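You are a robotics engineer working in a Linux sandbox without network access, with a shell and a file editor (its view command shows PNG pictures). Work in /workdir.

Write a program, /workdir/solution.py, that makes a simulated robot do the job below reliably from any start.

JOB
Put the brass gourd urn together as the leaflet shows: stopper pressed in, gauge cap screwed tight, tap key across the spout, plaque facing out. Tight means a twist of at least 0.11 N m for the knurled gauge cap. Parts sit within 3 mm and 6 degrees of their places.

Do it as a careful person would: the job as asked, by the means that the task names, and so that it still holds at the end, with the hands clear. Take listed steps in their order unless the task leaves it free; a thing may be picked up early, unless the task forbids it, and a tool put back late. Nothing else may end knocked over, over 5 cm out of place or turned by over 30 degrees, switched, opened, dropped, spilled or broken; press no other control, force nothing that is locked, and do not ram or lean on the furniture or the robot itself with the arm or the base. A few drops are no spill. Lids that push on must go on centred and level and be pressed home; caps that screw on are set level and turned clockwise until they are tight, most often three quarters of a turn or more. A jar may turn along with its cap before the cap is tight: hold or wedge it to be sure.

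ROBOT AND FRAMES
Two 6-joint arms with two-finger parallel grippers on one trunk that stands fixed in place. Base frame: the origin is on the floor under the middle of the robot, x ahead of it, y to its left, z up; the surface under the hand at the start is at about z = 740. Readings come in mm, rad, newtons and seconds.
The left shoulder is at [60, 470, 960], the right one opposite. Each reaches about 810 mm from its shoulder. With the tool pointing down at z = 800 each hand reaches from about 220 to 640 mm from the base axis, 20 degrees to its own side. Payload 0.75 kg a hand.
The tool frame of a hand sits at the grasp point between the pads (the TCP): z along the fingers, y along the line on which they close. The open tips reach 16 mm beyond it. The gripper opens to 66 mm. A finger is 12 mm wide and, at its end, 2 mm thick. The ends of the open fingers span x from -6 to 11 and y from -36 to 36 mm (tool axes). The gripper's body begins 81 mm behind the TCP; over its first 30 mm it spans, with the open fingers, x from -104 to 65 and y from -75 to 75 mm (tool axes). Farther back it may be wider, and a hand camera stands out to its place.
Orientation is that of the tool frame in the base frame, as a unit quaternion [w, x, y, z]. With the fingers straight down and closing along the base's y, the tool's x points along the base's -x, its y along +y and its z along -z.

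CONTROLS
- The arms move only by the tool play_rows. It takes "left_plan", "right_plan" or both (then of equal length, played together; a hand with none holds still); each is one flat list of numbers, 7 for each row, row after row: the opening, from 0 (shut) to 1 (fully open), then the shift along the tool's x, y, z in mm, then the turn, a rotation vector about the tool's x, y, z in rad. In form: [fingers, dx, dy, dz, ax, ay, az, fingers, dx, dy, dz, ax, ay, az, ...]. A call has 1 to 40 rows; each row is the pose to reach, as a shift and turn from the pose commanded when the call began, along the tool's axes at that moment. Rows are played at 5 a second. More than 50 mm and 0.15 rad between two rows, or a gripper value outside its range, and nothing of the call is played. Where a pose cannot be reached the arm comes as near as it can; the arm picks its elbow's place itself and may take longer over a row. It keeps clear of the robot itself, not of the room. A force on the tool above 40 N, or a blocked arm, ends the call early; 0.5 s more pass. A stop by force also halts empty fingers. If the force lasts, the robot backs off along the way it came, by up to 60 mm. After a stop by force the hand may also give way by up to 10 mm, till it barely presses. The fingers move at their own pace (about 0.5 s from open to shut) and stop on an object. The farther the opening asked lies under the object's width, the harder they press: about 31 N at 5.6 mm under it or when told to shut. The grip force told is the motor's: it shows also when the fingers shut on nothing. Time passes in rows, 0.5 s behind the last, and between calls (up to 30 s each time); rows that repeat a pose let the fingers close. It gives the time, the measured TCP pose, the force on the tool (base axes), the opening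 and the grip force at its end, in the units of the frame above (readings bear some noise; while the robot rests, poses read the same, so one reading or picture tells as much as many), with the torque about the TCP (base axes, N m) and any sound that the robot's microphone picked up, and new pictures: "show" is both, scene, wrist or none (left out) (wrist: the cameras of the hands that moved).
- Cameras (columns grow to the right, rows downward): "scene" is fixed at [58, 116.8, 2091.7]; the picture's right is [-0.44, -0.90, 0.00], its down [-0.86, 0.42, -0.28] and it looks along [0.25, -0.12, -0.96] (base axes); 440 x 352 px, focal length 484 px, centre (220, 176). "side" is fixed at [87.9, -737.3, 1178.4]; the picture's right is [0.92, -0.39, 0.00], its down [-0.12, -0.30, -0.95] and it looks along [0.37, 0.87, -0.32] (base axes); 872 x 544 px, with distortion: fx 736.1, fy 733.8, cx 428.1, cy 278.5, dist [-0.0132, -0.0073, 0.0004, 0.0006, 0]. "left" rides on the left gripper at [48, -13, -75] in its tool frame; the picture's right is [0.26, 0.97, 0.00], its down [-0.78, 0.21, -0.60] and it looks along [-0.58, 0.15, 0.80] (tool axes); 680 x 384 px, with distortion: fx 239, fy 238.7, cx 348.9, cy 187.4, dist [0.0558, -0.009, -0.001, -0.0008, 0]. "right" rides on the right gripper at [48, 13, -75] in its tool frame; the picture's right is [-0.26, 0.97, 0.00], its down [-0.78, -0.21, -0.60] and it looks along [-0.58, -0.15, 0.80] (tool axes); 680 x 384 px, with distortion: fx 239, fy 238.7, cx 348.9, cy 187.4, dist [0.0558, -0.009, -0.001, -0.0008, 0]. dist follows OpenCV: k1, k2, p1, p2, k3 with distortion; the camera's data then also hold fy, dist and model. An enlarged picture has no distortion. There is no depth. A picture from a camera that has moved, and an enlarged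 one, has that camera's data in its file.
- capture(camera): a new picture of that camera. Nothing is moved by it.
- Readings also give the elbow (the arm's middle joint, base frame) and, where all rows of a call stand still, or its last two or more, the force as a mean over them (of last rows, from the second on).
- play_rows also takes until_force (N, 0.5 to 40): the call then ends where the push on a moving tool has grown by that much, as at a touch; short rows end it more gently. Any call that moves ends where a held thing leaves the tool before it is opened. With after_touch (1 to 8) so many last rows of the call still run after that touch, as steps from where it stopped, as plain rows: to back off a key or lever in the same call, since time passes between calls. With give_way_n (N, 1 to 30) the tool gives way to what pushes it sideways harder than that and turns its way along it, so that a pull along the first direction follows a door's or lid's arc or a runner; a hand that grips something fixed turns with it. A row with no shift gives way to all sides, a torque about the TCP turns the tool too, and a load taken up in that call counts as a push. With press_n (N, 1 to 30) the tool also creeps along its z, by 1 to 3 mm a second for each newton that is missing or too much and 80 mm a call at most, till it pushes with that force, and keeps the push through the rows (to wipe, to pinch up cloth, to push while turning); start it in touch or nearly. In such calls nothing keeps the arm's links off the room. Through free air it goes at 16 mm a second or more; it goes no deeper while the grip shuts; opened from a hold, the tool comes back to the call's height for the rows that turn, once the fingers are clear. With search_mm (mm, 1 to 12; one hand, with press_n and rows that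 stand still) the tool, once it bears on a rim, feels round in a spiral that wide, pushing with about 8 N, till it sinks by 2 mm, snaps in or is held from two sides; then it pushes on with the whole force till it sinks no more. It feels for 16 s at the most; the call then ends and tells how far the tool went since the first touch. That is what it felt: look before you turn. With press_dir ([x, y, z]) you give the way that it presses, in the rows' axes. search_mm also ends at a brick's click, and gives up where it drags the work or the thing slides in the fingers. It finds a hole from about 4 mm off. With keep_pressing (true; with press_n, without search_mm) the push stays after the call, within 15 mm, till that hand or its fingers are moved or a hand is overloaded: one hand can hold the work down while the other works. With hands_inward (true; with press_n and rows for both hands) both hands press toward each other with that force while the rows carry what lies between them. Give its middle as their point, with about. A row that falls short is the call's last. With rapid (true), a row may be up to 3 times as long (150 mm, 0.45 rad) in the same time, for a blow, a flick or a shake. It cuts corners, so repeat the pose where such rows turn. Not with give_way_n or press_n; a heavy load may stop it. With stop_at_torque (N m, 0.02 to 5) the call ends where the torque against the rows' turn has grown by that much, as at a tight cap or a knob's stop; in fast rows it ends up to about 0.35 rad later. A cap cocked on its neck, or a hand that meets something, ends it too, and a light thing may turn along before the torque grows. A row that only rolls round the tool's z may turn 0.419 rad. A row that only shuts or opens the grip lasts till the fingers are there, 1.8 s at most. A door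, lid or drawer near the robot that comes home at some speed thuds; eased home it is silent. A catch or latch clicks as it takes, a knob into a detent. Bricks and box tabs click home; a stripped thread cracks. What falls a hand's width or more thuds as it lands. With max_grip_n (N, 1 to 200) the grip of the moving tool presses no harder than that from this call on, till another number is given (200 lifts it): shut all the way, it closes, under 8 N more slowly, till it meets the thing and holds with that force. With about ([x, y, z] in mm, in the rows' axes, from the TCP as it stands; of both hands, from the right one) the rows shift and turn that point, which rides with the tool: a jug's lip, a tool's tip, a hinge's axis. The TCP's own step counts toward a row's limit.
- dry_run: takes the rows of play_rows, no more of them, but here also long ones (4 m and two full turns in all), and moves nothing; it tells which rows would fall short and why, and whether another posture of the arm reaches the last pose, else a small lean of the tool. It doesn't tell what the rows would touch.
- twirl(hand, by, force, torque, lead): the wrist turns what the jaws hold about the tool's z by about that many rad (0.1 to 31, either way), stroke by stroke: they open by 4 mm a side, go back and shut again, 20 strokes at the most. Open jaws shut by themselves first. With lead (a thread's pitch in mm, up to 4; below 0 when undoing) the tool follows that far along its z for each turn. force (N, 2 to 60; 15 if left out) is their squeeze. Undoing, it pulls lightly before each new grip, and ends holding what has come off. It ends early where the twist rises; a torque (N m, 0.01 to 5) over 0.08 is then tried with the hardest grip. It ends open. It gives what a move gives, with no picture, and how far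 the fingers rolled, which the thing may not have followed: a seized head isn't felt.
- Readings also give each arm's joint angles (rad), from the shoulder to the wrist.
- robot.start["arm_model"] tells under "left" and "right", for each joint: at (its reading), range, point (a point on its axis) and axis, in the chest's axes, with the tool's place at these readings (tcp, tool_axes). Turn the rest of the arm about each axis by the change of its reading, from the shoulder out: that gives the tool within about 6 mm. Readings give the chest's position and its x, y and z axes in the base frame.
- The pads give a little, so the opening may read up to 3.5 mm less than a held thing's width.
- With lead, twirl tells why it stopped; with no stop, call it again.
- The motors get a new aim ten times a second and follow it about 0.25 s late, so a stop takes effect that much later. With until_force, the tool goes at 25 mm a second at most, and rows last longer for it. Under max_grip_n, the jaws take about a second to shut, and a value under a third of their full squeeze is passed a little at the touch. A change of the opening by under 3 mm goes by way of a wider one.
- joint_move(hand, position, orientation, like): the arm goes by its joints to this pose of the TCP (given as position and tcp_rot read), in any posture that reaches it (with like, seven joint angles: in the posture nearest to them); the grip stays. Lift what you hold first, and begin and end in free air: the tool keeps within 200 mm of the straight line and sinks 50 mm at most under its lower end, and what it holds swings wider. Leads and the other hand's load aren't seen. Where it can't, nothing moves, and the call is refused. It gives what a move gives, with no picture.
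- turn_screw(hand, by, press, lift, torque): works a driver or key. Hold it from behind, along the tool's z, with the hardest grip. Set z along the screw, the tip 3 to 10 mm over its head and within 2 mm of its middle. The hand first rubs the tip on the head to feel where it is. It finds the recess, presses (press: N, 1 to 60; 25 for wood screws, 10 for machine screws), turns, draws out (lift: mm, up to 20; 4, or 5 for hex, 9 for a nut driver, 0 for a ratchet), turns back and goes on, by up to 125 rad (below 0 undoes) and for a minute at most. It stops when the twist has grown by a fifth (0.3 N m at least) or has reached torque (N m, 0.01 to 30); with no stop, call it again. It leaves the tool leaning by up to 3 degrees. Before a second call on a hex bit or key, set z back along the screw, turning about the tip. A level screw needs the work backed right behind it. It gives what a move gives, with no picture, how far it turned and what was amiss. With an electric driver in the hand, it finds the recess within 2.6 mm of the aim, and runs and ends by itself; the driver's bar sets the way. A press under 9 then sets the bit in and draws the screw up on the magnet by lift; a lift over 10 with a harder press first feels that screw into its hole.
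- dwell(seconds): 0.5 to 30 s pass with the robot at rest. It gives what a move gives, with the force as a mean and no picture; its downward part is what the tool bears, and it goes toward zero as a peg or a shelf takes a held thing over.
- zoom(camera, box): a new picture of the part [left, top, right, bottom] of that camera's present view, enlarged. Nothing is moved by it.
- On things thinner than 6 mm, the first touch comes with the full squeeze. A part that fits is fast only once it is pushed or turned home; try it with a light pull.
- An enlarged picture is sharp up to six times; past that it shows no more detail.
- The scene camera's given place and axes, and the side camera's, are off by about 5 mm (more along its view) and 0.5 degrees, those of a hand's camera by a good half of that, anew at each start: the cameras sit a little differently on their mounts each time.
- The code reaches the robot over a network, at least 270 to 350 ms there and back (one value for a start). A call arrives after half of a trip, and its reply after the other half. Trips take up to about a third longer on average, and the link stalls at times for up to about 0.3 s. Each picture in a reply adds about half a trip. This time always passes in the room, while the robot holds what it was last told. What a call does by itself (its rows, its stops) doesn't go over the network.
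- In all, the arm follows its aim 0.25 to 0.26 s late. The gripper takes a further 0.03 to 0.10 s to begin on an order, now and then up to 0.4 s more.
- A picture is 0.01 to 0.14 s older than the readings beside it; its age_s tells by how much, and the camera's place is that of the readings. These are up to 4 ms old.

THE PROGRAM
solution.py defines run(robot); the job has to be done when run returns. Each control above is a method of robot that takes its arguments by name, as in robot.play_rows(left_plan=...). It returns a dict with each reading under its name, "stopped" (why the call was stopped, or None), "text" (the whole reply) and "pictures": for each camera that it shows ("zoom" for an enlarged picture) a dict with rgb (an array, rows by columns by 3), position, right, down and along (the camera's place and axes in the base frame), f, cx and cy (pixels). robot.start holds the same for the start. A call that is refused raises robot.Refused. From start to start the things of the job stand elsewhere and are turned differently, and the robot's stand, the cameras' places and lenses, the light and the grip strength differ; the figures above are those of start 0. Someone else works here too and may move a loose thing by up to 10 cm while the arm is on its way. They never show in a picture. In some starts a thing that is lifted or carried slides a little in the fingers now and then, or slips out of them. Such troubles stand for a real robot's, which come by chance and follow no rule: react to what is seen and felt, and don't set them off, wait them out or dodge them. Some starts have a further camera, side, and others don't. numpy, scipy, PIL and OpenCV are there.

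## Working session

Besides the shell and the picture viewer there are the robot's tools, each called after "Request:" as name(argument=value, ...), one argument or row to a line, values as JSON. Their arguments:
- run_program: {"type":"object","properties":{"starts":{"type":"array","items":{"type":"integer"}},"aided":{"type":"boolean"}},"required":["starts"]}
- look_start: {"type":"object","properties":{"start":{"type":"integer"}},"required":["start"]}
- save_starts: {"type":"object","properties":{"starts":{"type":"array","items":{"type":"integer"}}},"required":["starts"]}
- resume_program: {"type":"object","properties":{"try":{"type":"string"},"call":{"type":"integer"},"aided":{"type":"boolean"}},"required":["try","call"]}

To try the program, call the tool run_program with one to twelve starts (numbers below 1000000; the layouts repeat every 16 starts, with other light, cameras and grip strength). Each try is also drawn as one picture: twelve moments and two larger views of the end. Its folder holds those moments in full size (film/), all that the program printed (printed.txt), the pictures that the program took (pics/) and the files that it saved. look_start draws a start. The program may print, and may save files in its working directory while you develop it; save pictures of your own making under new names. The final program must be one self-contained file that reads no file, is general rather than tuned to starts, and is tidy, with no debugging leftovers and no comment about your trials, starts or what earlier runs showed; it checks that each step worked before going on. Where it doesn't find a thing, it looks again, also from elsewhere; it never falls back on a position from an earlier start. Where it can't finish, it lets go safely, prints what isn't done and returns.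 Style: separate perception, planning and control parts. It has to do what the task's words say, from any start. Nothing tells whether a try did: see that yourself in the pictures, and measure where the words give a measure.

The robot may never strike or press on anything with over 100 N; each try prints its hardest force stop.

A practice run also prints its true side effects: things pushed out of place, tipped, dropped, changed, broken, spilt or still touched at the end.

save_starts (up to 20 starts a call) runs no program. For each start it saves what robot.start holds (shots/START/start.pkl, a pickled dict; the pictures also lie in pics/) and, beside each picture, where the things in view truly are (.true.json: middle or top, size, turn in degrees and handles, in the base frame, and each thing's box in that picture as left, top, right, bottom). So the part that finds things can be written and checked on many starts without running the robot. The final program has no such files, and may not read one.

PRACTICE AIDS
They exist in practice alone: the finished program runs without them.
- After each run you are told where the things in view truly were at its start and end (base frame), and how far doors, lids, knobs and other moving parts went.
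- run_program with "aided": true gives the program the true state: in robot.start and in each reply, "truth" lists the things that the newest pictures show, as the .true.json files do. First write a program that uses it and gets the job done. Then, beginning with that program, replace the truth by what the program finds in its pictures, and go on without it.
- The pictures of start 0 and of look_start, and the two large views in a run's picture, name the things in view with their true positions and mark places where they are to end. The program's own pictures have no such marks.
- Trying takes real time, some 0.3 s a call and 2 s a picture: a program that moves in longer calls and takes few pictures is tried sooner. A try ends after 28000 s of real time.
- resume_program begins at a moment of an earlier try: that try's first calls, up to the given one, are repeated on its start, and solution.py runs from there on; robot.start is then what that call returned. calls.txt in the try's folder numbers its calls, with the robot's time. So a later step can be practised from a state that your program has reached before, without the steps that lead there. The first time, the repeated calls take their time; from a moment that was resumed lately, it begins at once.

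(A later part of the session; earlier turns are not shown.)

```bash
cd /workdir && cat src/h_control.py src/i_handling.py
```

```text
# ======================================================================
# Control: bringing a soft arm with joint friction to an exact pose
# ======================================================================


class Stopped(Exception):
    """The robot ended a move early."""


def quaternion(T):
    turn = rot_vector(T[:3, :3])
    angle = np.linalg.norm(turn)
    return [float(np.cos(angle / 2)), *map(float, np.sin(angle / 2) * unit(turn))]


class Arm:
    """Each joint rests anywhere within a friction band about its sagged aim. The band's middle
    and half-width are learned from every move, and the aims are set ahead by them."""

    SAG = np.array([0, 3.0, 2.5, 35, 15, 60]) * 1e-3        # rad per N m
    BAND = np.array([5.5, 10, 8, 4.5, 5, 6]) * 1e-3         # rad
    STIFFNESS = np.array([43, 265, 227, 10.4, 37, 10.4])    # N m per rad

    def __init__(self, robot, hand):
        self.robot, self.hand, self.kinematics = robot, hand, hand.kinematics
        self.aim = self.kinematics.tool(hand.q)
        self.jaw_aim = 1.0
        self.friction = np.column_stack([np.zeros(6), self.BAND])
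        self.friction_cov = np.array([np.diag([4e-3, 2e-3]) ** 2] * 6)
        self.reply = robot.start

    def take(self, reply):
        self.reply = reply
        self.hand.read(read_joints(reply, self.hand.name, self.kinematics))
        self.hand.opening = reply[self.hand.name + "_width"]

    def offset(self, q):
        return self.SAG * self.kinematics.weight_torques(q, self.hand.load) + self.friction[:, 0]

    def play(self, aims, **options):
        for first in range(0, len(aims), 40):
            batch, back = aims[first:first + 40], inverse(self.aim)
            plan = [float(x) for T in batch for x in (self.jaw_aim, *to_six(back @ T))]
            self.take(self.robot.play_rows(**{self.hand.name + "_plan": plan}, **options))
            self.aim = batch[-1]
            if self.reply["stopped"]:
                self.aim = self.kinematics.tool(self.hand.q - self.offset(self.hand.q))
                raise Stopped(self.reply["stopped"])

    def drive(self, aims, touching=False, **options):
        """Plays the aims, with rows put in where a step is too long, and learns from a move in free air."""
        before, rows = self.hand.q, []
        for A, B in zip([self.aim] + aims, aims):
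            step = to_six(inverse(A) @ B)
            count = int(max(np.linalg.norm(step[:3]) / 45, np.linalg.norm(step[3:]) / 0.14)) + 1
            rows += [between(A, B, k / count) for k in range(1, count)] + [B]
        self.play(rows, **options)
        if not touching:
            self.learn(before)

    def learn(self, before):
        q, aimed = self.hand.q, self.kinematics.solve(self.aim, slack=0.3)
        if aimed is None:
            return
        lag, moved = q - aimed - self.offset(q), q - before
        self.friction_cov[:, 0, 0] += (5e-4 + 4e-3 * min(np.abs(moved).max() / 0.2, 1)) ** 2
        for j, (cov, state) in enumerate(zip(self.friction_cov, self.friction)):
            dragged = abs(lag[j]) > state[1]
            if dragged or 0.002 < abs(moved[j]) < 0.1:
                way = -np.sign(lag[j]) if dragged else np.sign(moved[j])
                row = np.array([1, -way])
                gain = cov @ row / (row @ cov @ row + 1.5e-3 ** 2)
                state += gain * (lag[j] + way * state[1])
                cov -= np.outer(gain, row @ cov)
        self.friction[:, 0] = np.clip(self.friction[:, 0], -0.016, 0.016)
        self.friction[:, 1] = np.clip(self.friction[:, 1], 0.5 * self.BAND, 1.5 * self.BAND)

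    def reset_aim(self):
        """Makes the robot's own aim and the one kept here agree again. In free air only."""
        try:
            self.take(self.robot.joint_move(hand=self.hand.name, position=[float(x) for x in self.aim[:3, 3]],
                                            orientation=quaternion(self.aim)))
        except self.robot.Refused:
            pass

    def travel(self, stations, pace=1.0, **options):
        """Goes through the joint readings `stations`, straight in joint space."""
        path = [self.hand.q]
        for goal in stations:
            start, steps = path[-1], np.linspace(0, 1, 6)
            poses = [self.kinematics.tool(start + (goal - start) * s) for s in steps]
            moves = np.array([to_six(inverse(A) @ B) for A, B in zip(poses, poses[1:])])
            size = 5 * max(np.linalg.norm(moves[:, :3], axis=1).max() / 38,
                           np.linalg.norm(moves[:, 3:], axis=1).max() / 0.12, np.abs(goal - start).max() / 0.8)
            count = int(size / pace) + 1
            path += [start + (goal - start) * k / count for k in range(1, count + 1)]
        path.insert(-1, 0.25 * path[-2] + 0.75 * path[-1])
        aims, pull = [], np.zeros(6)
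        for before, q in zip(path, path[1:]):
            pull = np.clip(pull + 3 * (q - before), -self.friction[:, 1], self.friction[:, 1])
            aims.append(self.kinematics.tool(q - self.offset(q) + pull))
        self.drive(aims + aims[-1:], **options)

    def slide(self, point, goal, step=5.0, **options):
        """Shifts the tool without a turn, so that `point` (tool's axes) goes straight to `goal`."""
        q, aim, band = self.hand.q, self.aim, self.friction[:, 1]
        start, aims = apply(self.hand.pose, point), []
        count = int(np.linalg.norm(goal - start) / step) + 2
        for k in range(1, count + 1):
            aimed = self.kinematics.solve(aim, slack=0.3)
            if aimed is None:
                break
            twists, here = self.kinematics.twists(q), apply(self.hand.pose_at(q), point)
            speeds = twists[:3] + np.cross(twists[3:].T, here).T
            per_shift = np.linalg.inv(self.kinematics.twists(aimed))[:, :3]
            lag, wanted, move = aimed + self.offset(q) - q, start + (goal - start) * k / count - here, np.zeros(3)
            for _ in range(200):
                pull = lag + per_shift @ move
                change = pull - np.clip(pull, -band, band)
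                miss = wanted - speeds @ change
                if miss @ miss < 0.15 ** 2:
                    break
                move += 0.6 * miss
            q, aim = q + change, shift(*move) @ aim
            aims.append(aim)
        if aims:
            self.drive(aims, **options)

    def settle(self, point, goal, within=0.6, tries=6):
        """Slides until the point is at the goal; gives what is left of the way."""
        for _ in range(tries):
            if np.linalg.norm(goal - apply(self.hand.pose, point)) < within:
                break
            self.slide(point, goal)
        return goal - apply(self.hand.pose, point)

    def jaws(self, opening, force=200):
        self.jaw_aim = float(np.clip(opening / FULL_OPENING, 0, 1))
        self.play([self.aim] * 3, max_grip_n=force)
        return self.hand.opening
# ======================================================================
# Control II: picking, setting down and turning, each checked by eye
# ======================================================================


class Setback(Exception):
    """A step did not work out; the job goes on from a new look at the things."""


def levelled(T, height=TABLE_Z):
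    return pose(rot_z(heading(T)), (T[0, 3], T[1, 3], height))


class Handling:
    def __init__(self, robot):
        self.eyes = Eyes(robot)
        self.planner, self.things, self.urn = Planner(self.eyes), self.eyes.things, self.eyes.things["urn"]
        self.arms = {hand: Arm(robot, hand) for hand in self.eyes.hands.values()}

    def seat(self, part):
        return self.urn.pose @ part.seat

    # ---------------------------------------------------------------- moving about

    def go(self, hand, T):
        """Takes the tool to T through free air, with the other arm out of the way."""
        for other in self.arms:
            if other is not hand:
                self.rest(other)
        self.follow(hand, T)

    def follow(self, hand, T):
        stations = self.planner.route(hand, T)
        if stations is None:
            raise Setback(f"the {hand.name} hand has no free way")
        self.arms[hand].travel(stations, pace=0.7 if hand.held else 1.0)

    def rest(self, hand):
        if np.linalg.norm((hand.pose - rest_pose(hand))[:3, 3]) > 35:
            self.follow(hand, rest_pose(hand))
            self.arms[hand].reset_aim()

    def align(self, hand, T, point, within=0.6, turned=1.3 * DEG):
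        """Brings the tool to the nearby pose T, exactly for `point` (tool's axes). Tells how far that was."""
        arm, goal = self.arms[hand], apply(T, point)
        way = np.linalg.norm(goal - apply(hand.pose, point))
        if np.linalg.norm(to_six(inverse(T) @ hand.pose)[3:]) > turned:
            stay = max(apply(hand.pose, point)[2] - goal[2], 2)
            q = hand.joints_for(raised(T, stay), slack=0.15)
            if q is None:
                raise Setback(f"the {hand.name} hand does not reach")
            arm.travel([q], pace=0.4)
            way += 3
        arm.settle(point, goal, within)
        return way

    def lift(self, hand, height):
        self.arms[hand].slide(PAD, apply(hand.pose, PAD) + height * UP, step=6)

    def see(self, hand, *things, about=None):
        """Measures the things with the hand's camera; the first has to show."""
        points = things[0].cloud() if about is None else np.vstack([things[0].cloud(), about])
        seen = self.eyes.look(hand, things, points)
        if not seen[0] or False in seen:
            seen = self.eyes.look(hand, things)
        for thing, shows in zip(things, seen):
            if shows is False or (shows is None and thing is things[0]):
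                thing.doubted = True
                raise Setback(f"the {thing.name} is not where it should be")

    # ---------------------------------------------------------------- gripping

    def reach_for(self, thing, hold):
        """Puts the open fingers round the thing."""
        hand, arm = hold.hand, self.arms[hold.hand]
        clear = thing.cloud()[:, 2].max() - apply(thing.pose @ hold.grasp, PAD)[2] + 17
        if abs(hand.opening - hold.grip.opening) > 2:
            arm.jaws(hold.grip.opening)
        self.go(hand, raised(thing.pose @ hold.grasp, clear + 14))
        spare = (hold.grip.opening - hold.grip.width) / 2
        for _ in range(4):
            self.see(hand, thing)
            if self.align(hand, raised(thing.pose @ hold.grasp, clear), PAD, within=min(spare / 4, 1.5)) < 4:
                break
        arm.slide(PAD, apply(thing.pose @ hold.grasp, PAD), touching=True)
        self.see(hand, thing)
        miss = arm.settle(PAD, apply(thing.pose @ hold.grasp, PAD), within=0.9, tries=3)
        if np.linalg.norm(miss) > 3:
            self.lift(hand, clear)
            raise Setback(f"the fingers do not get round the {thing.name}")

    def grip(self, thing, hold, force=200):
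        hand = hold.hand
        width = self.arms[hand].jaws(0, force)
        if not hold.grip.width - 6 < width < hold.grip.width + 3:
            self.arms[hand].jaws(hold.grip.opening)
            self.lift(hand, 30)
            thing.doubted = True
            raise Setback(f"the fingers missed the {thing.name}")
        thing.hand_to(hand)
        held = apply(thing.local, (0, 0, hold.grip.height))
        thing.local[1, 3] -= held[1]
        about = pose(thing.pose[:3, :3], apply(hand.pose, PAD))
        turn = 0 if thing.shape.round else 1
        thing.loosen(thing.doubt(sigmas(0.8, 0.5, 1.2, 2 * turn), about))
        thing.mishap = thing.doubt(sigmas(1.5, 4, 4, 4 * turn), about)
        hand.held, hand.grip = thing, hold.grip

    def pick(self, part, hold):
        thing, hand = self.things[part.name], hold.hand
        out = part.mouths[0][0] if thing.parent is self.urn else 18 * (thing.parent is not self.eyes.table)
        self.reach_for(thing, hold)
        self.grip(thing, hold)
        hand.load = part.mass
        hand.read(hand.q)
        self.lift(hand, out + 18)
        hand.strain()
        self.see(hand, thing)

    def release(self, hand, parent, T, sigma):
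        """Opens the fingers on a thing that will come to stand at T, and clears them from it."""
        thing = hand.held
        clear = thing.cloud()[:, 2].max() - apply(hand.pose, PAD)[2] + 20
        self.arms[hand].jaws(hand.grip.opening)
        hand.held, hand.load = None, 0.0
        hand.read(hand.q)
        hand.strain()
        thing.put(parent, T, sigma)
        thing.mishap = thing.doubt(3 * sigma)
        self.lift(hand, clear)
        self.see(hand, thing)

    # ---------------------------------------------------------------- setting down

    def hover(self, hand, aim, *guides):
        """Brings the held thing's foot exactly to the pose that `aim` gives after each look."""
        thing = hand.held
        for _ in range(5):
            self.see(hand, thing, *guides, about=aim()[:3, 3] + 30 * np.vstack([np.eye(3), -np.eye(3)]))
            if self.align(hand, aim() @ inverse(thing.local), thing.local[:3, 3]) < 3:
                return

    def lower(self, hand, aim, *guides, beyond=0.0):
        """Lowers the held thing to the pose that `aim` gives, in checked stages. Tells how high it stays."""
        thing, arm = hand.held, self.arms[hand]
        while True:
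            foot, goal = thing.local[:3, 3], aim()[:3, 3]
            above = thing.pose[2, 3] - goal[2]
            stage = above - 35 if above > 45 else 8 if above > 16 else -beyond
            arm.slide(foot, goal + stage * UP, step=4, touching=True)
            hand.strain(0.7)
            self.see(hand, thing, *guides, about=goal + 30 * np.vstack([np.eye(3), -np.eye(3)]))
            left = thing.pose[2, 3] - aim()[2, 3]
            if stage <= 0 or left > stage + 5:
                return left

    def insert(self, hand, part):
        """Guides the held part through its mouths down to its seat."""
        thing = hand.held
        way = self.planner.way_in(hand, part, hand.grip, raised(self.seat(part), part.drop))
        if way is None:
            raise Setback(f"the {part.name} cannot be put in as it is held")

        def aim_at(height, guide, aside=np.zeros(3)):
            def aim():
                T = shift(*aside) @ raised(self.seat(part), height) @ way
                if guide is not self.urn:
                    T[:2, 3] += (apply(guide.pose, (0, 0, guide.shape.high[2])) - self.seat(part)[:3, 3])[:2]
                return T
            return aim

        self.go(hand, aim_at(part.mouths[0][0] + 22, self.urn)() @ inverse(thing.local))
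        for (height, name), following in itertools.zip_longest(part.mouths, part.mouths[1:]):
            guide = self.things[name]
            guides = {guide, self.urn}
            for attempt in range(5):
                aside = 1.6 * (attempt > 1) * rot_z(2.1 * attempt)[0]
                self.hover(hand, aim_at(height + 4, guide, aside), *guides)
                if following:
                    through = self.lower(hand, aim_at(following[0] + 6, guide, aside), *guides) < 4
                else:
                    through = self.lower(hand, aim_at(part.drop, guide, aside), *guides, beyond=2) < part.play
                if through:
                    break
                self.lift(hand, max(aim_at(height + 6, guide)()[2, 3] - thing.pose[2, 3], 3))
                hand.strain()
            else:
                raise Setback(f"the {part.name} does not go in")

    def leave_in_urn(self, hand, part):
        thing = hand.held
        T = levelled(thing.pose, self.seat(part)[2, 3])
        T[:2, 3] = (T[:2, 3] + self.seat(part)[:2, 3]) / 2
        self.release(hand, self.urn, T, sigmas(0.8, 0.8, 1, 0 if thing.shape.round else 2))

    def set_aside(self, hand, part, spot):
        """Stands the held part on the table."""
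        thing = hand.held
        way = self.planner.way_in(hand, replace(part, mouths=((25, None),), leans=(0.0,)), hand.grip, spot)
        if way is None:
            raise Setback(f"the {part.name} cannot be set down as it is held")
        self.go(hand, raised(spot @ way, 20) @ inverse(thing.local))
        self.hover(hand, lambda: raised(spot @ way, 10))
        self.lower(hand, lambda: spot @ way, beyond=3)
        self.release(hand, self.eyes.table, levelled(thing.pose), sigmas(1.5, 0.3, 0.1, 0 if thing.shape.round else 2))

    # ---------------------------------------------------------------- turning

    def swing(self, hand, axis, angle, sink=0.0):
        """Swings the hand about the upright through `axis`."""
        start, count = hand.pose, int(abs(angle) / (5 * DEG)) + 1
        stations = [hand.joints_for(shift(*axis) @ raised(spin(angle * k / count), -sink * k / count)
                                    @ shift(*-axis) @ start, slack=0.15) for k in range(1, count + 1)]
        stations = list(itertools.takewhile(lambda q: q is not None, stations))
        if stations:
            self.arms[hand].travel(stations, pace=0.6, touching=True)
        hand.strain()
        return wrap(heading(hand.pose @ inverse(start)))

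    def turn_urn(self, angle):
        """One stroke of turning the urn on the spot, by its neck."""
        hold = self.planner.stroke("urn", NECK_GRIP, self.planner.poses(), angle)
        if hold.hand is None:
            raise Setback("no hand can turn the urn")
        self.reach_for(self.urn, hold)
        self.grip(self.urn, hold)
        self.swing(hold.hand, self.urn.pose[:3, 3], hold.turn)
        self.release(hold.hand, self.eyes.table, levelled(self.urn.pose), sigmas(2.5, 0.3, 0.1, 4))
        self.urn.mishap = self.urn.doubt(sigmas(4, 0, 0, 3))
```

```bash
cd /workdir && cat src/d_belief.py src/e_vision.py
```

```text
# ======================================================================
# Perception I: one joint estimate of all poses and of the arms' and cameras' errors
# ======================================================================


class Belief:
    """Kalman filter over the small errors of every frame."""

    def __init__(self):
        self.cov = np.zeros((0, 0))
        self.frames = []

    def enrol(self, frame, sigma):
        size = len(self.cov)
        self.cov = np.pad(self.cov, (0, len(sigma)))
        self.cov[size:, size:] = np.diag(np.square(sigma))
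        self.frames.append(frame)
        return slice(size, len(self.cov))

    def relation(self, camera, thing):
        """The thing's pose in the camera's axes, and how it depends on the errors."""
        return inverse(camera.pose) @ thing.pose, adjoint(inverse(thing.pose)) @ (thing.jacobian() - camera.jacobian())

    def observe(self, camera, thing, seen, info, pull):
        """Takes in a measured relation: quadratic cost with `info` and `pull` about the pose `seen`."""
        applied = np.zeros(len(self.cov))
        for _ in range(3):
            now, J = self.relation(camera, thing)
            gain = self.cov @ J.T @ np.linalg.inv(np.eye(6) + info @ J @ self.cov @ J.T)
            total = gain @ (pull - info @ (to_six(inverse(seen) @ now) - J @ applied))
            for frame in self.frames:
                frame.correct((total - applied)[frame.span])
            applied = total
        self.cov -= gain @ info @ J @ self.cov
        self.cov = (self.cov + self.cov.T) / 2


def sigmas(level, height, tilt, turn):
    return np.array([level, level, height, tilt * DEG, tilt * DEG, turn * DEG])


class Frame:
    """A pose held relative to a parent frame (None: the robot's base)."""

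    def __init__(self, belief, parent, local, sigma):
        self.belief, self.parent, self.local = belief, parent, local
        self.span = belief.enrol(self, sigma)

    @property
    def pose(self):
        return self.local if self.parent is None else self.parent.pose @ self.local

    def jacobian(self):
        J = np.zeros((6, len(self.belief.cov))) if self.parent is None else self.parent.jacobian()
        J[:, self.span] += adjoint(self.pose)
        return J

    def correct(self, error):
        self.local = self.local @ from_six(error)

    def doubt(self, sigma, about=None):
        """Covariance, in the frame's axes, of a move given in the axes of the pose `about`."""
        A = np.eye(6) if about is None else adjoint(inverse(self.pose) @ about)
        return A @ np.diag(np.square(sigma)) @ A.T

    def loosen(self, cov):
        self.belief.cov[self.span, self.span] += cov

    def put(self, parent, T, sigma, about=None):
        """Starts afresh at the base-frame pose T."""
        self.parent, self.local = parent, inverse(parent.pose) @ T
        self.belief.cov[self.span, :] = self.belief.cov[:, self.span] = 0
        self.loosen(self.doubt(sigma, about))

    def hand_to(self, parent):
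        """Changes the parent and keeps all that is known."""
        T, F = self.pose, np.eye(len(self.belief.cov))
        F[self.span] = adjoint(inverse(T)) @ (self.jacobian() - parent.jacobian())
        self.belief.cov = F @ self.belief.cov @ F.T
        self.parent, self.local = parent, inverse(parent.pose) @ T


class Thing(Frame):
    """`mishap` is the covariance of a shift that it may suffer unseen where it now is."""

    def __init__(self, belief, name):
        super().__init__(belief, None, np.eye(4), np.zeros(6))
        self.name, self.shape = name, SHAPES[name]
        self.known, self.doubted, self.mishap = False, False, np.zeros((6, 6))

    def cloud(self):
        return apply(self.pose, self.shape.cloud)


class Hand:
    """Where a gripper truly is: the joint readings, plus joint offsets, bending under weight
    and a remainder that changes as the arm moves on."""

    REMAINDER = np.array([0.9, 0.9, 0.9, 0.25 * DEG, 0.25 * DEG, 0.25 * DEG])

    def __init__(self, belief, name, kinematics, q):
        self.belief, self.name, self.kinematics = belief, name, kinematics
        self.side = 1 if name == "left" else -1
        self.errors = np.zeros(18)
        self.span = belief.enrol(self, np.concatenate([
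            np.array([1.5, 1.5, 1.5, 2.5, 2.5, 2.5, 0, 0.2, 0.4, 1.5, 1.0, 0]) * DEG, self.REMAINDER]))
        self.opening, self.load = FULL_OPENING, 0.0
        self.camera = self.held = self.grip = None
        self.q = self.q_looked = q
        self.correct(0)

    def bent(self, q):
        return q + self.errors[:6] + self.errors[6:12] * self.kinematics.weight_torques(q, self.load)

    def pose_at(self, q):
        return self.kinematics.tool(self.bent(q)) @ from_six(self.errors[12:])

    def joints_for(self, T, slack=0.0):
        """The joint readings at which the tool is truly at T."""
        q = self.kinematics.solve(T @ inverse(from_six(self.errors[12:])), slack)
        return None if q is None else 2 * q - self.bent(q)

    def read(self, q):
        self.q = q
        self.pose = self.pose_at(q)

    def correct(self, error):
        self.errors += error
        self.read(self.q)

    def jacobian(self):
        twists = self.kinematics.twists(self.bent(self.q))
        J = np.zeros((6, len(self.belief.cov)))
        J[:, self.span] = np.hstack([twists, twists * self.kinematics.weight_torques(self.q, self.load),
                                     adjoint(self.pose)])
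        return J

    def age(self):
        """Lets the remainder fade by the way that the arm has gone since the last picture."""
        way = np.linalg.norm((self.q - self.q_looked) * (1, 1, 1, 0.5, 0.5, 0.3))
        kept = np.exp(-(way / 0.6) ** 2 - 0.015 * (way > 0.002))
        last, cov = slice(self.span.stop - 6, self.span.stop), self.belief.cov
        cov[last, :] *= kept
        cov[:, last] *= kept
        cov[last, last] += np.diag((1 - kept ** 2) * self.REMAINDER ** 2)
        self.errors[12:] *= kept
        self.q_looked = self.q
        self.read(self.q)

    def strain(self, amount=1.5):
        """Allows for a contact force, come or gone, that bends the arm unseen."""
        last = slice(self.span.stop - 6, self.span.stop)
        self.belief.cov[last, last] += np.diag((amount * self.REMAINDER) ** 2)

    def pieces(self, opening=None):
        """The gripper's shapes with their places in the tool's axes."""
        half = (self.opening if opening is None else opening) / 2
        return ([(FINGERS[side], shift(0, side * half, 0)) for side in (1, -1)]
                + [(shape, np.eye(4)) for shape in PALM + [LENS[self.side]]])

    def links(self, q=None):
        """Shoulder, elbow and wrist."""
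        return self.kinematics.chain(self.bent(self.q if q is None else q))[2][1:4]

    def limbs(self):
        shoulder, elbow, wrist = self.links()
        return Shape([rod(shoulder, elbow, 45), rod(elbow, wrist, 40)], step=200)
# ======================================================================
# Perception II: matching a shape's edges to a picture
# ======================================================================

BINS = 8


def camera_pose(picture):
    u, _, vt = np.linalg.svd(np.column_stack([picture["right"], picture["down"], picture["along"]]))
    return pose(u @ vt, picture["position"])


def root(cov):
    values, vectors = np.linalg.eigh(cov)
    return vectors * np.sqrt(np.maximum(values, 0))


class View:
    """An undistorted picture, with the frame of the camera that took it."""

    def __init__(self, picture, camera):
        self.camera, self.focal = camera, float(picture["f"])
        self.centre = np.array([picture["cx"], picture["cy"]]) - 0.5
        self.rgb = picture["rgb"]
        self.size = np.array(self.rgb.shape[1::-1])
        self.lab = cv2.GaussianBlur(cv2.cvtColor(self.rgb.astype(np.float32) / 255, cv2.COLOR_RGB2Lab), (0, 0), 0.8)
        self.maps = {}

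    def project(self, points):
        return points[..., :2] / np.maximum(points[..., 2:], 1) * self.focal + self.centre

    def inside(self, pixels, border=4):
        return np.all((pixels > border) & (pixels < self.size - 1 - border), -1)

    def sample(self, image, pixels):
        pixels = np.asarray(pixels, np.float32)
        return cv2.remap(image, pixels[..., 0], pixels[..., 1], cv2.INTER_LINEAR, borderMode=cv2.BORDER_REPLICATE)

    @cached_property
    def tints(self):
        """Masks of what is brass-coloured, dark and colourful, judged against the table's grey."""
        rgb = cv2.GaussianBlur(self.rgb, (0, 0), 1.2).astype(np.float32) + 4
        few = rgb[::6, ::6].reshape(-1, 3)
        few = few[np.ptp(few, axis=1) < 0.25 * few.max(1)]
        grey = np.median(few[few.sum(1) >= np.percentile(few.sum(1), 70)], 0)
        red, green, blue = cv2.split(rgb / grey.astype(np.float32))
        high, low = np.maximum(red, np.maximum(green, blue)), np.minimum(red, np.minimum(green, blue))
        return {"brass": (blue < 0.62 * green) & (green > 0.6 * red) & (green < 1.05 * red), "dark": green < 0.6,
                "colourful": (low < 0.62 * high) & (high > 0.3)}

    @cached_property
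    def gaps(self):
        """For each of some directions: how far each pixel lies from an edge that runs that way."""
        smooth = cv2.GaussianBlur(self.lab, (0, 0), 0.8)
        gx, gy = cv2.Sobel(smooth, -1, 1, 0, scale=1 / 8), cv2.Sobel(smooth, -1, 0, 1, scale=1 / 8)
        xx, xy, yy = (cv2.transform(a * b, np.ones((1, 3))) for a, b in ((gx, gx), (gx, gy), (gy, gy)))
        angle, strength = 0.5 * np.arctan2(2 * xy, xx - yy), np.sqrt(xx + yy)
        floor = 100 * max(0.5, 2.5 * np.median(strength[::4, ::4]))
        edges = cv2.Canny(*((100 * strength * f(angle)).astype(np.int16) for f in (np.cos, np.sin)),
                          floor, 1.8 * floor, L2gradient=True) > 0
        gaps = []
        for k in range(BINS):
            others = np.ones(edges.shape, np.uint8)
            others[edges] = np.abs(wrap(angle[edges] - k * np.pi / BINS, np.pi)) > 21 * DEG
            gaps.append(np.minimum(4 * cv2.distanceTransform(others, cv2.DIST_L2, 3), 255).astype(np.uint8))
        return gaps

    def closeness(self, tolerance):
        """Per direction and pixel: how much nearer an edge is than is usual round there."""
        level = round(3 * np.log2(tolerance))
        if level not in self.maps:
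            width = 2 ** (level / 3)
            table = np.round(127 * np.exp(-0.5 * (np.arange(256) / 4 / width) ** 2)).astype(np.uint8)
            near = [cv2.LUT(gap, table) for gap in self.gaps]
            usual = [cv2.blur(n, (int(10 * width) + 15,) * 2) for n in near]
            self.maps = {level: np.array([n.astype(np.int8) - (0.7 * u).astype(np.int8) for n, u in zip(near, usual)])}
            self.maps[level][:, [0, -1]] = self.maps[level][:, :, [0, -1]] = 0
        return self.maps[level]

    def rate(self, columns, rows, normals, tolerance):
        """Rates placings of an outline: one line of columns and rows for each."""
        width, height = self.size
        bins = np.round(np.arctan2(normals[:, 1], normals[:, 0]) * BINS / np.pi).astype(np.int32) % BINS
        cell = np.clip(rows + 0.5, 0, height - 1).astype(np.int32) + bins * np.int32(height)
        cell = cell * np.int32(width) + np.clip(columns + 0.5, 0, width - 1).astype(np.int32)
        return self.closeness(tolerance).ravel()[cell].mean(1, dtype=np.float32) / 127

    def peaks(self, pixels, normals, reach):
        """The strongest edges across each sample: their offsets and how much each is to be trusted."""
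        steps = np.arange(-reach - 2, reach + 3.0)
        across = pixels[:, None] + steps[:, None] * normals[:, None]
        tangent = (normals @ [[0, 1], [-1, 0]])[:, None]
        profile = sum(self.sample(self.lab, across + k * tangent) for k in range(-2, 3)) / 5
        slope = np.linalg.norm(profile[:, 2:] - profile[:, :-2], axis=2) / 2
        before, here, after = slope[:, :-2], slope[:, 1:-1], slope[:, 2:]
        strength = np.where((here > before) & (here >= after), here, 0)
        offset = steps[2:-2] + 0.5 * (before - after) / np.minimum(before - 2 * here + after, -1e-6)
        best = np.argsort(-strength, 1)[:, :4]
        offset, strength = np.take_along_axis(offset, best, 1), np.take_along_axis(strength, best, 1)
        return offset, np.clip((strength - 0.4) / 1.6, 0, 1) ** 0.7 * (strength / (strength[:, :1] + 1e-6)) ** 0.3


def uncovered(points, covers):
    """Which points (camera's axes) are not behind one of the covers, given as (shape, pose)."""
    free, ways = np.ones(len(points), bool), unit(points)
    for shape, T in covers:
        centre = apply(T, shape.centre)
        near = np.flatnonzero(free & (centre @ centre - (ways @ centre) ** 2 < shape.radius ** 2))
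        if len(near):
            back = inverse(T)
            free[near] = first_hits(shape.solids, back[:3, 3], apply(back, points[near]))[0] > 0.998
    return free


class Outline:
    """The edges that a view should show of a shape at the pose T (camera's axes)."""

    def __init__(self, view, shape, T, covers=(), samples=400):
        eye = inverse(T)[:3, 3]
        scale = max(apply(T, shape.centre)[2], 50) / view.focal
        step = np.clip(15 * shape.radius / samples, 4 * scale, 12 * scale + 1500 / samples)
        found = []
        for solid in shape.solids:
            where, rim = solid.pick(eye, step)
            found.append((solid.place(*where), *solid.directions(*where), rim))
        points, tangents, outward, rim = map(np.concatenate, zip(*found))
        seen = apply(T, points)
        keep = np.flatnonzero((seen[:, 2] > 25) & view.inside(view.project(seen)) & shape.shows(points, rim))
        keep = keep[first_hits(shape.solids, eye, points[keep] + 0.25 * outward[keep])[0] > 0.9995]
        keep = keep[uncovered(apply(T, points[keep] + 0.25 * outward[keep]), covers)]
        self.points, self.seen, self.count = points[keep], seen[keep], len(keep)
        self.pixels = view.project(self.seen)
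        self.extent = self.count * step / scale
        lens = np.concatenate([np.tile(np.eye(2), (self.count, 1, 1)), -self.seen[:, :2, None] / self.seen[:, 2:, None]], 2)
        lens = lens @ T[:3, :3] * (view.focal / self.seen[:, 2, None, None])
        self.normals = unit(np.einsum("nij,nj->ni", lens, tangents[keep])) @ [[0, -1], [1, 0]]
        self.motion = np.concatenate([lens, np.cross(self.points[:, None], lens)], 2)
        self.across = np.einsum("ni,nij->nj", self.normals, self.motion)
        self.swell = rim[keep] * np.sign(np.sum(self.across[:, :3] * outward[keep], 1)) * np.hypot(0.25, 0.1 / scale)

    def some(self, count):
        return np.linspace(0, self.count - 1, min(count, self.count)).astype(int)


def distinct_best(scores, places, apart, count):
    """The numbers of the best scores whose places lie apart."""
    scores, best = scores.copy(), []
    while len(best) < count and scores.max() > (0.6 * best[0][0] if best else 0):
        best.append((scores.max(), scores.argmax()))
        scores[np.linalg.norm(places - places[best[-1][1]], axis=1) < apart] = 0
    return [number for _, number in best]


def likely_moves(view, outline, cov, budget=60000):
    """Tries a grid of moves within the covariance: the best few, and the grid's tolerance in pixels."""
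    L, some = root(cov), outline.some(110)
    _, sizes, modes = np.linalg.svd(outline.across @ L / np.sqrt(outline.count), full_matrices=False)
    tolerance = 1.3
    while np.prod(2 * np.round(3 * sizes / tolerance) + 1) > budget:
        tolerance *= 1.15
    counts = np.round(3 * sizes / tolerance)
    grid = np.stack(np.meshgrid(*(np.arange(-n, n + 1) for n in counts)), -1).reshape(-1, 6) * tolerance
    unlikely = np.sum((grid / np.maximum(sizes, tolerance / 2)) ** 2, 1)
    grid, unlikely = grid[unlikely < 13], unlikely[unlikely < 13]
    moves = (grid / np.maximum(sizes, 1e-6) @ modes @ L.T).astype(np.float32)
    columns, rows = (moves @ outline.motion[some, k].T.astype(np.float32) + outline.pixels[some, k].astype(np.float32)
                     for k in (0, 1))
    scores = view.rate(columns, rows, outline.normals[some], tolerance) - 0.003 * unlikely
    return moves[distinct_best(scores, grid, 2.5 * tolerance, 3)].astype(float), tolerance


class Match:
    """Draws a shape from the pose `start` onto the picture's edges, held by the covariance about `expected`."""

    def __init__(self, view, shape, start, expected, cov, covers, tolerance):
        self.pose, self.support = start, 0.0
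        prior = np.eye(7)
        prior[:6, :6] = np.linalg.inv(cov + np.diag(sigmas(0.02, 0.02, 0.02, 0.02) ** 2))
        for reach, fine in ((int(2.5 * tolerance) + 3, 1.5), (4, 0.9)):
            self.outline = outline = Outline(view, shape, self.pose, covers)
            if outline.count < 15:
                return
            offsets, trust = view.peaks(outline.pixels, outline.normals, reach)
            J, move = np.column_stack([outline.across, outline.swell]), np.zeros(7)
            drawn = prior @ np.append(to_six(inverse(self.pose) @ expected), 0)
            for width in np.geomspace(max(reach / 2.5, fine), fine, 6):
                weights = trust * np.exp(-0.5 * ((offsets - (J @ move)[:, None]) / width) ** 2)
                best = np.arange(outline.count), weights.argmax(1)
                weighted = J.T * weights[best] / max(width, 1.2) ** 2
                info, pull = weighted @ J, weighted @ offsets[best]
                move = np.linalg.solve(info + prior, pull + drawn)
            self.anchor, self.pose = self.pose, self.pose @ from_six(move[:6])
        self.weights, self.support = weights[best], float(weights[best].mean())
        share = info[:6, 6] / (info[6, 6] + 1)
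        info, pull = info[:6, :6] - np.outer(share, info[6, :6]), pull[:6] - share * pull[6]
        damping = np.linalg.inv(np.eye(6) + info @ self.model_error(outline.points.mean(0)))
        self.info, self.pull = damping @ info, damping @ pull

    def model_error(self, middle):
        A = adjoint(shift(*middle))
        cov = A @ np.diag(sigmas(0.1, 0.1, 0.15, 0.15) ** 2) @ A.T
        sight = 0.002 * (middle - inverse(self.pose)[:3, 3])
        cov[:3, :3] += np.outer(sight, sight)
        return cov

    def evidence(self, expected, cov):
        """Log likelihood, up to a constant, that the thing lay within the covariance about `expected`."""
        slope = self.pull - self.info @ to_six(inverse(self.anchor) @ expected)
        widened = np.eye(6) + self.info @ cov
        return 0.5 * (slope @ cov @ np.linalg.solve(widened, slope) - np.linalg.slogdet(widened)[1])


def best_match(view, shape, expected, cov, covers):
    """The best supported match within the covariance; None if the view shows too little of the shape."""
    outline = Outline(view, shape, expected, covers)
    if outline.count < 15 or outline.extent < 90:
        return None
    moves, tolerance = likely_moves(view, outline, cov)
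    matches = [Match(view, shape, expected @ from_six(move), expected, cov, covers, tolerance) for move in moves]
    return max(matches or [Match(view, shape, expected, expected, cov, covers, 2)], key=lambda m: m.support)
```

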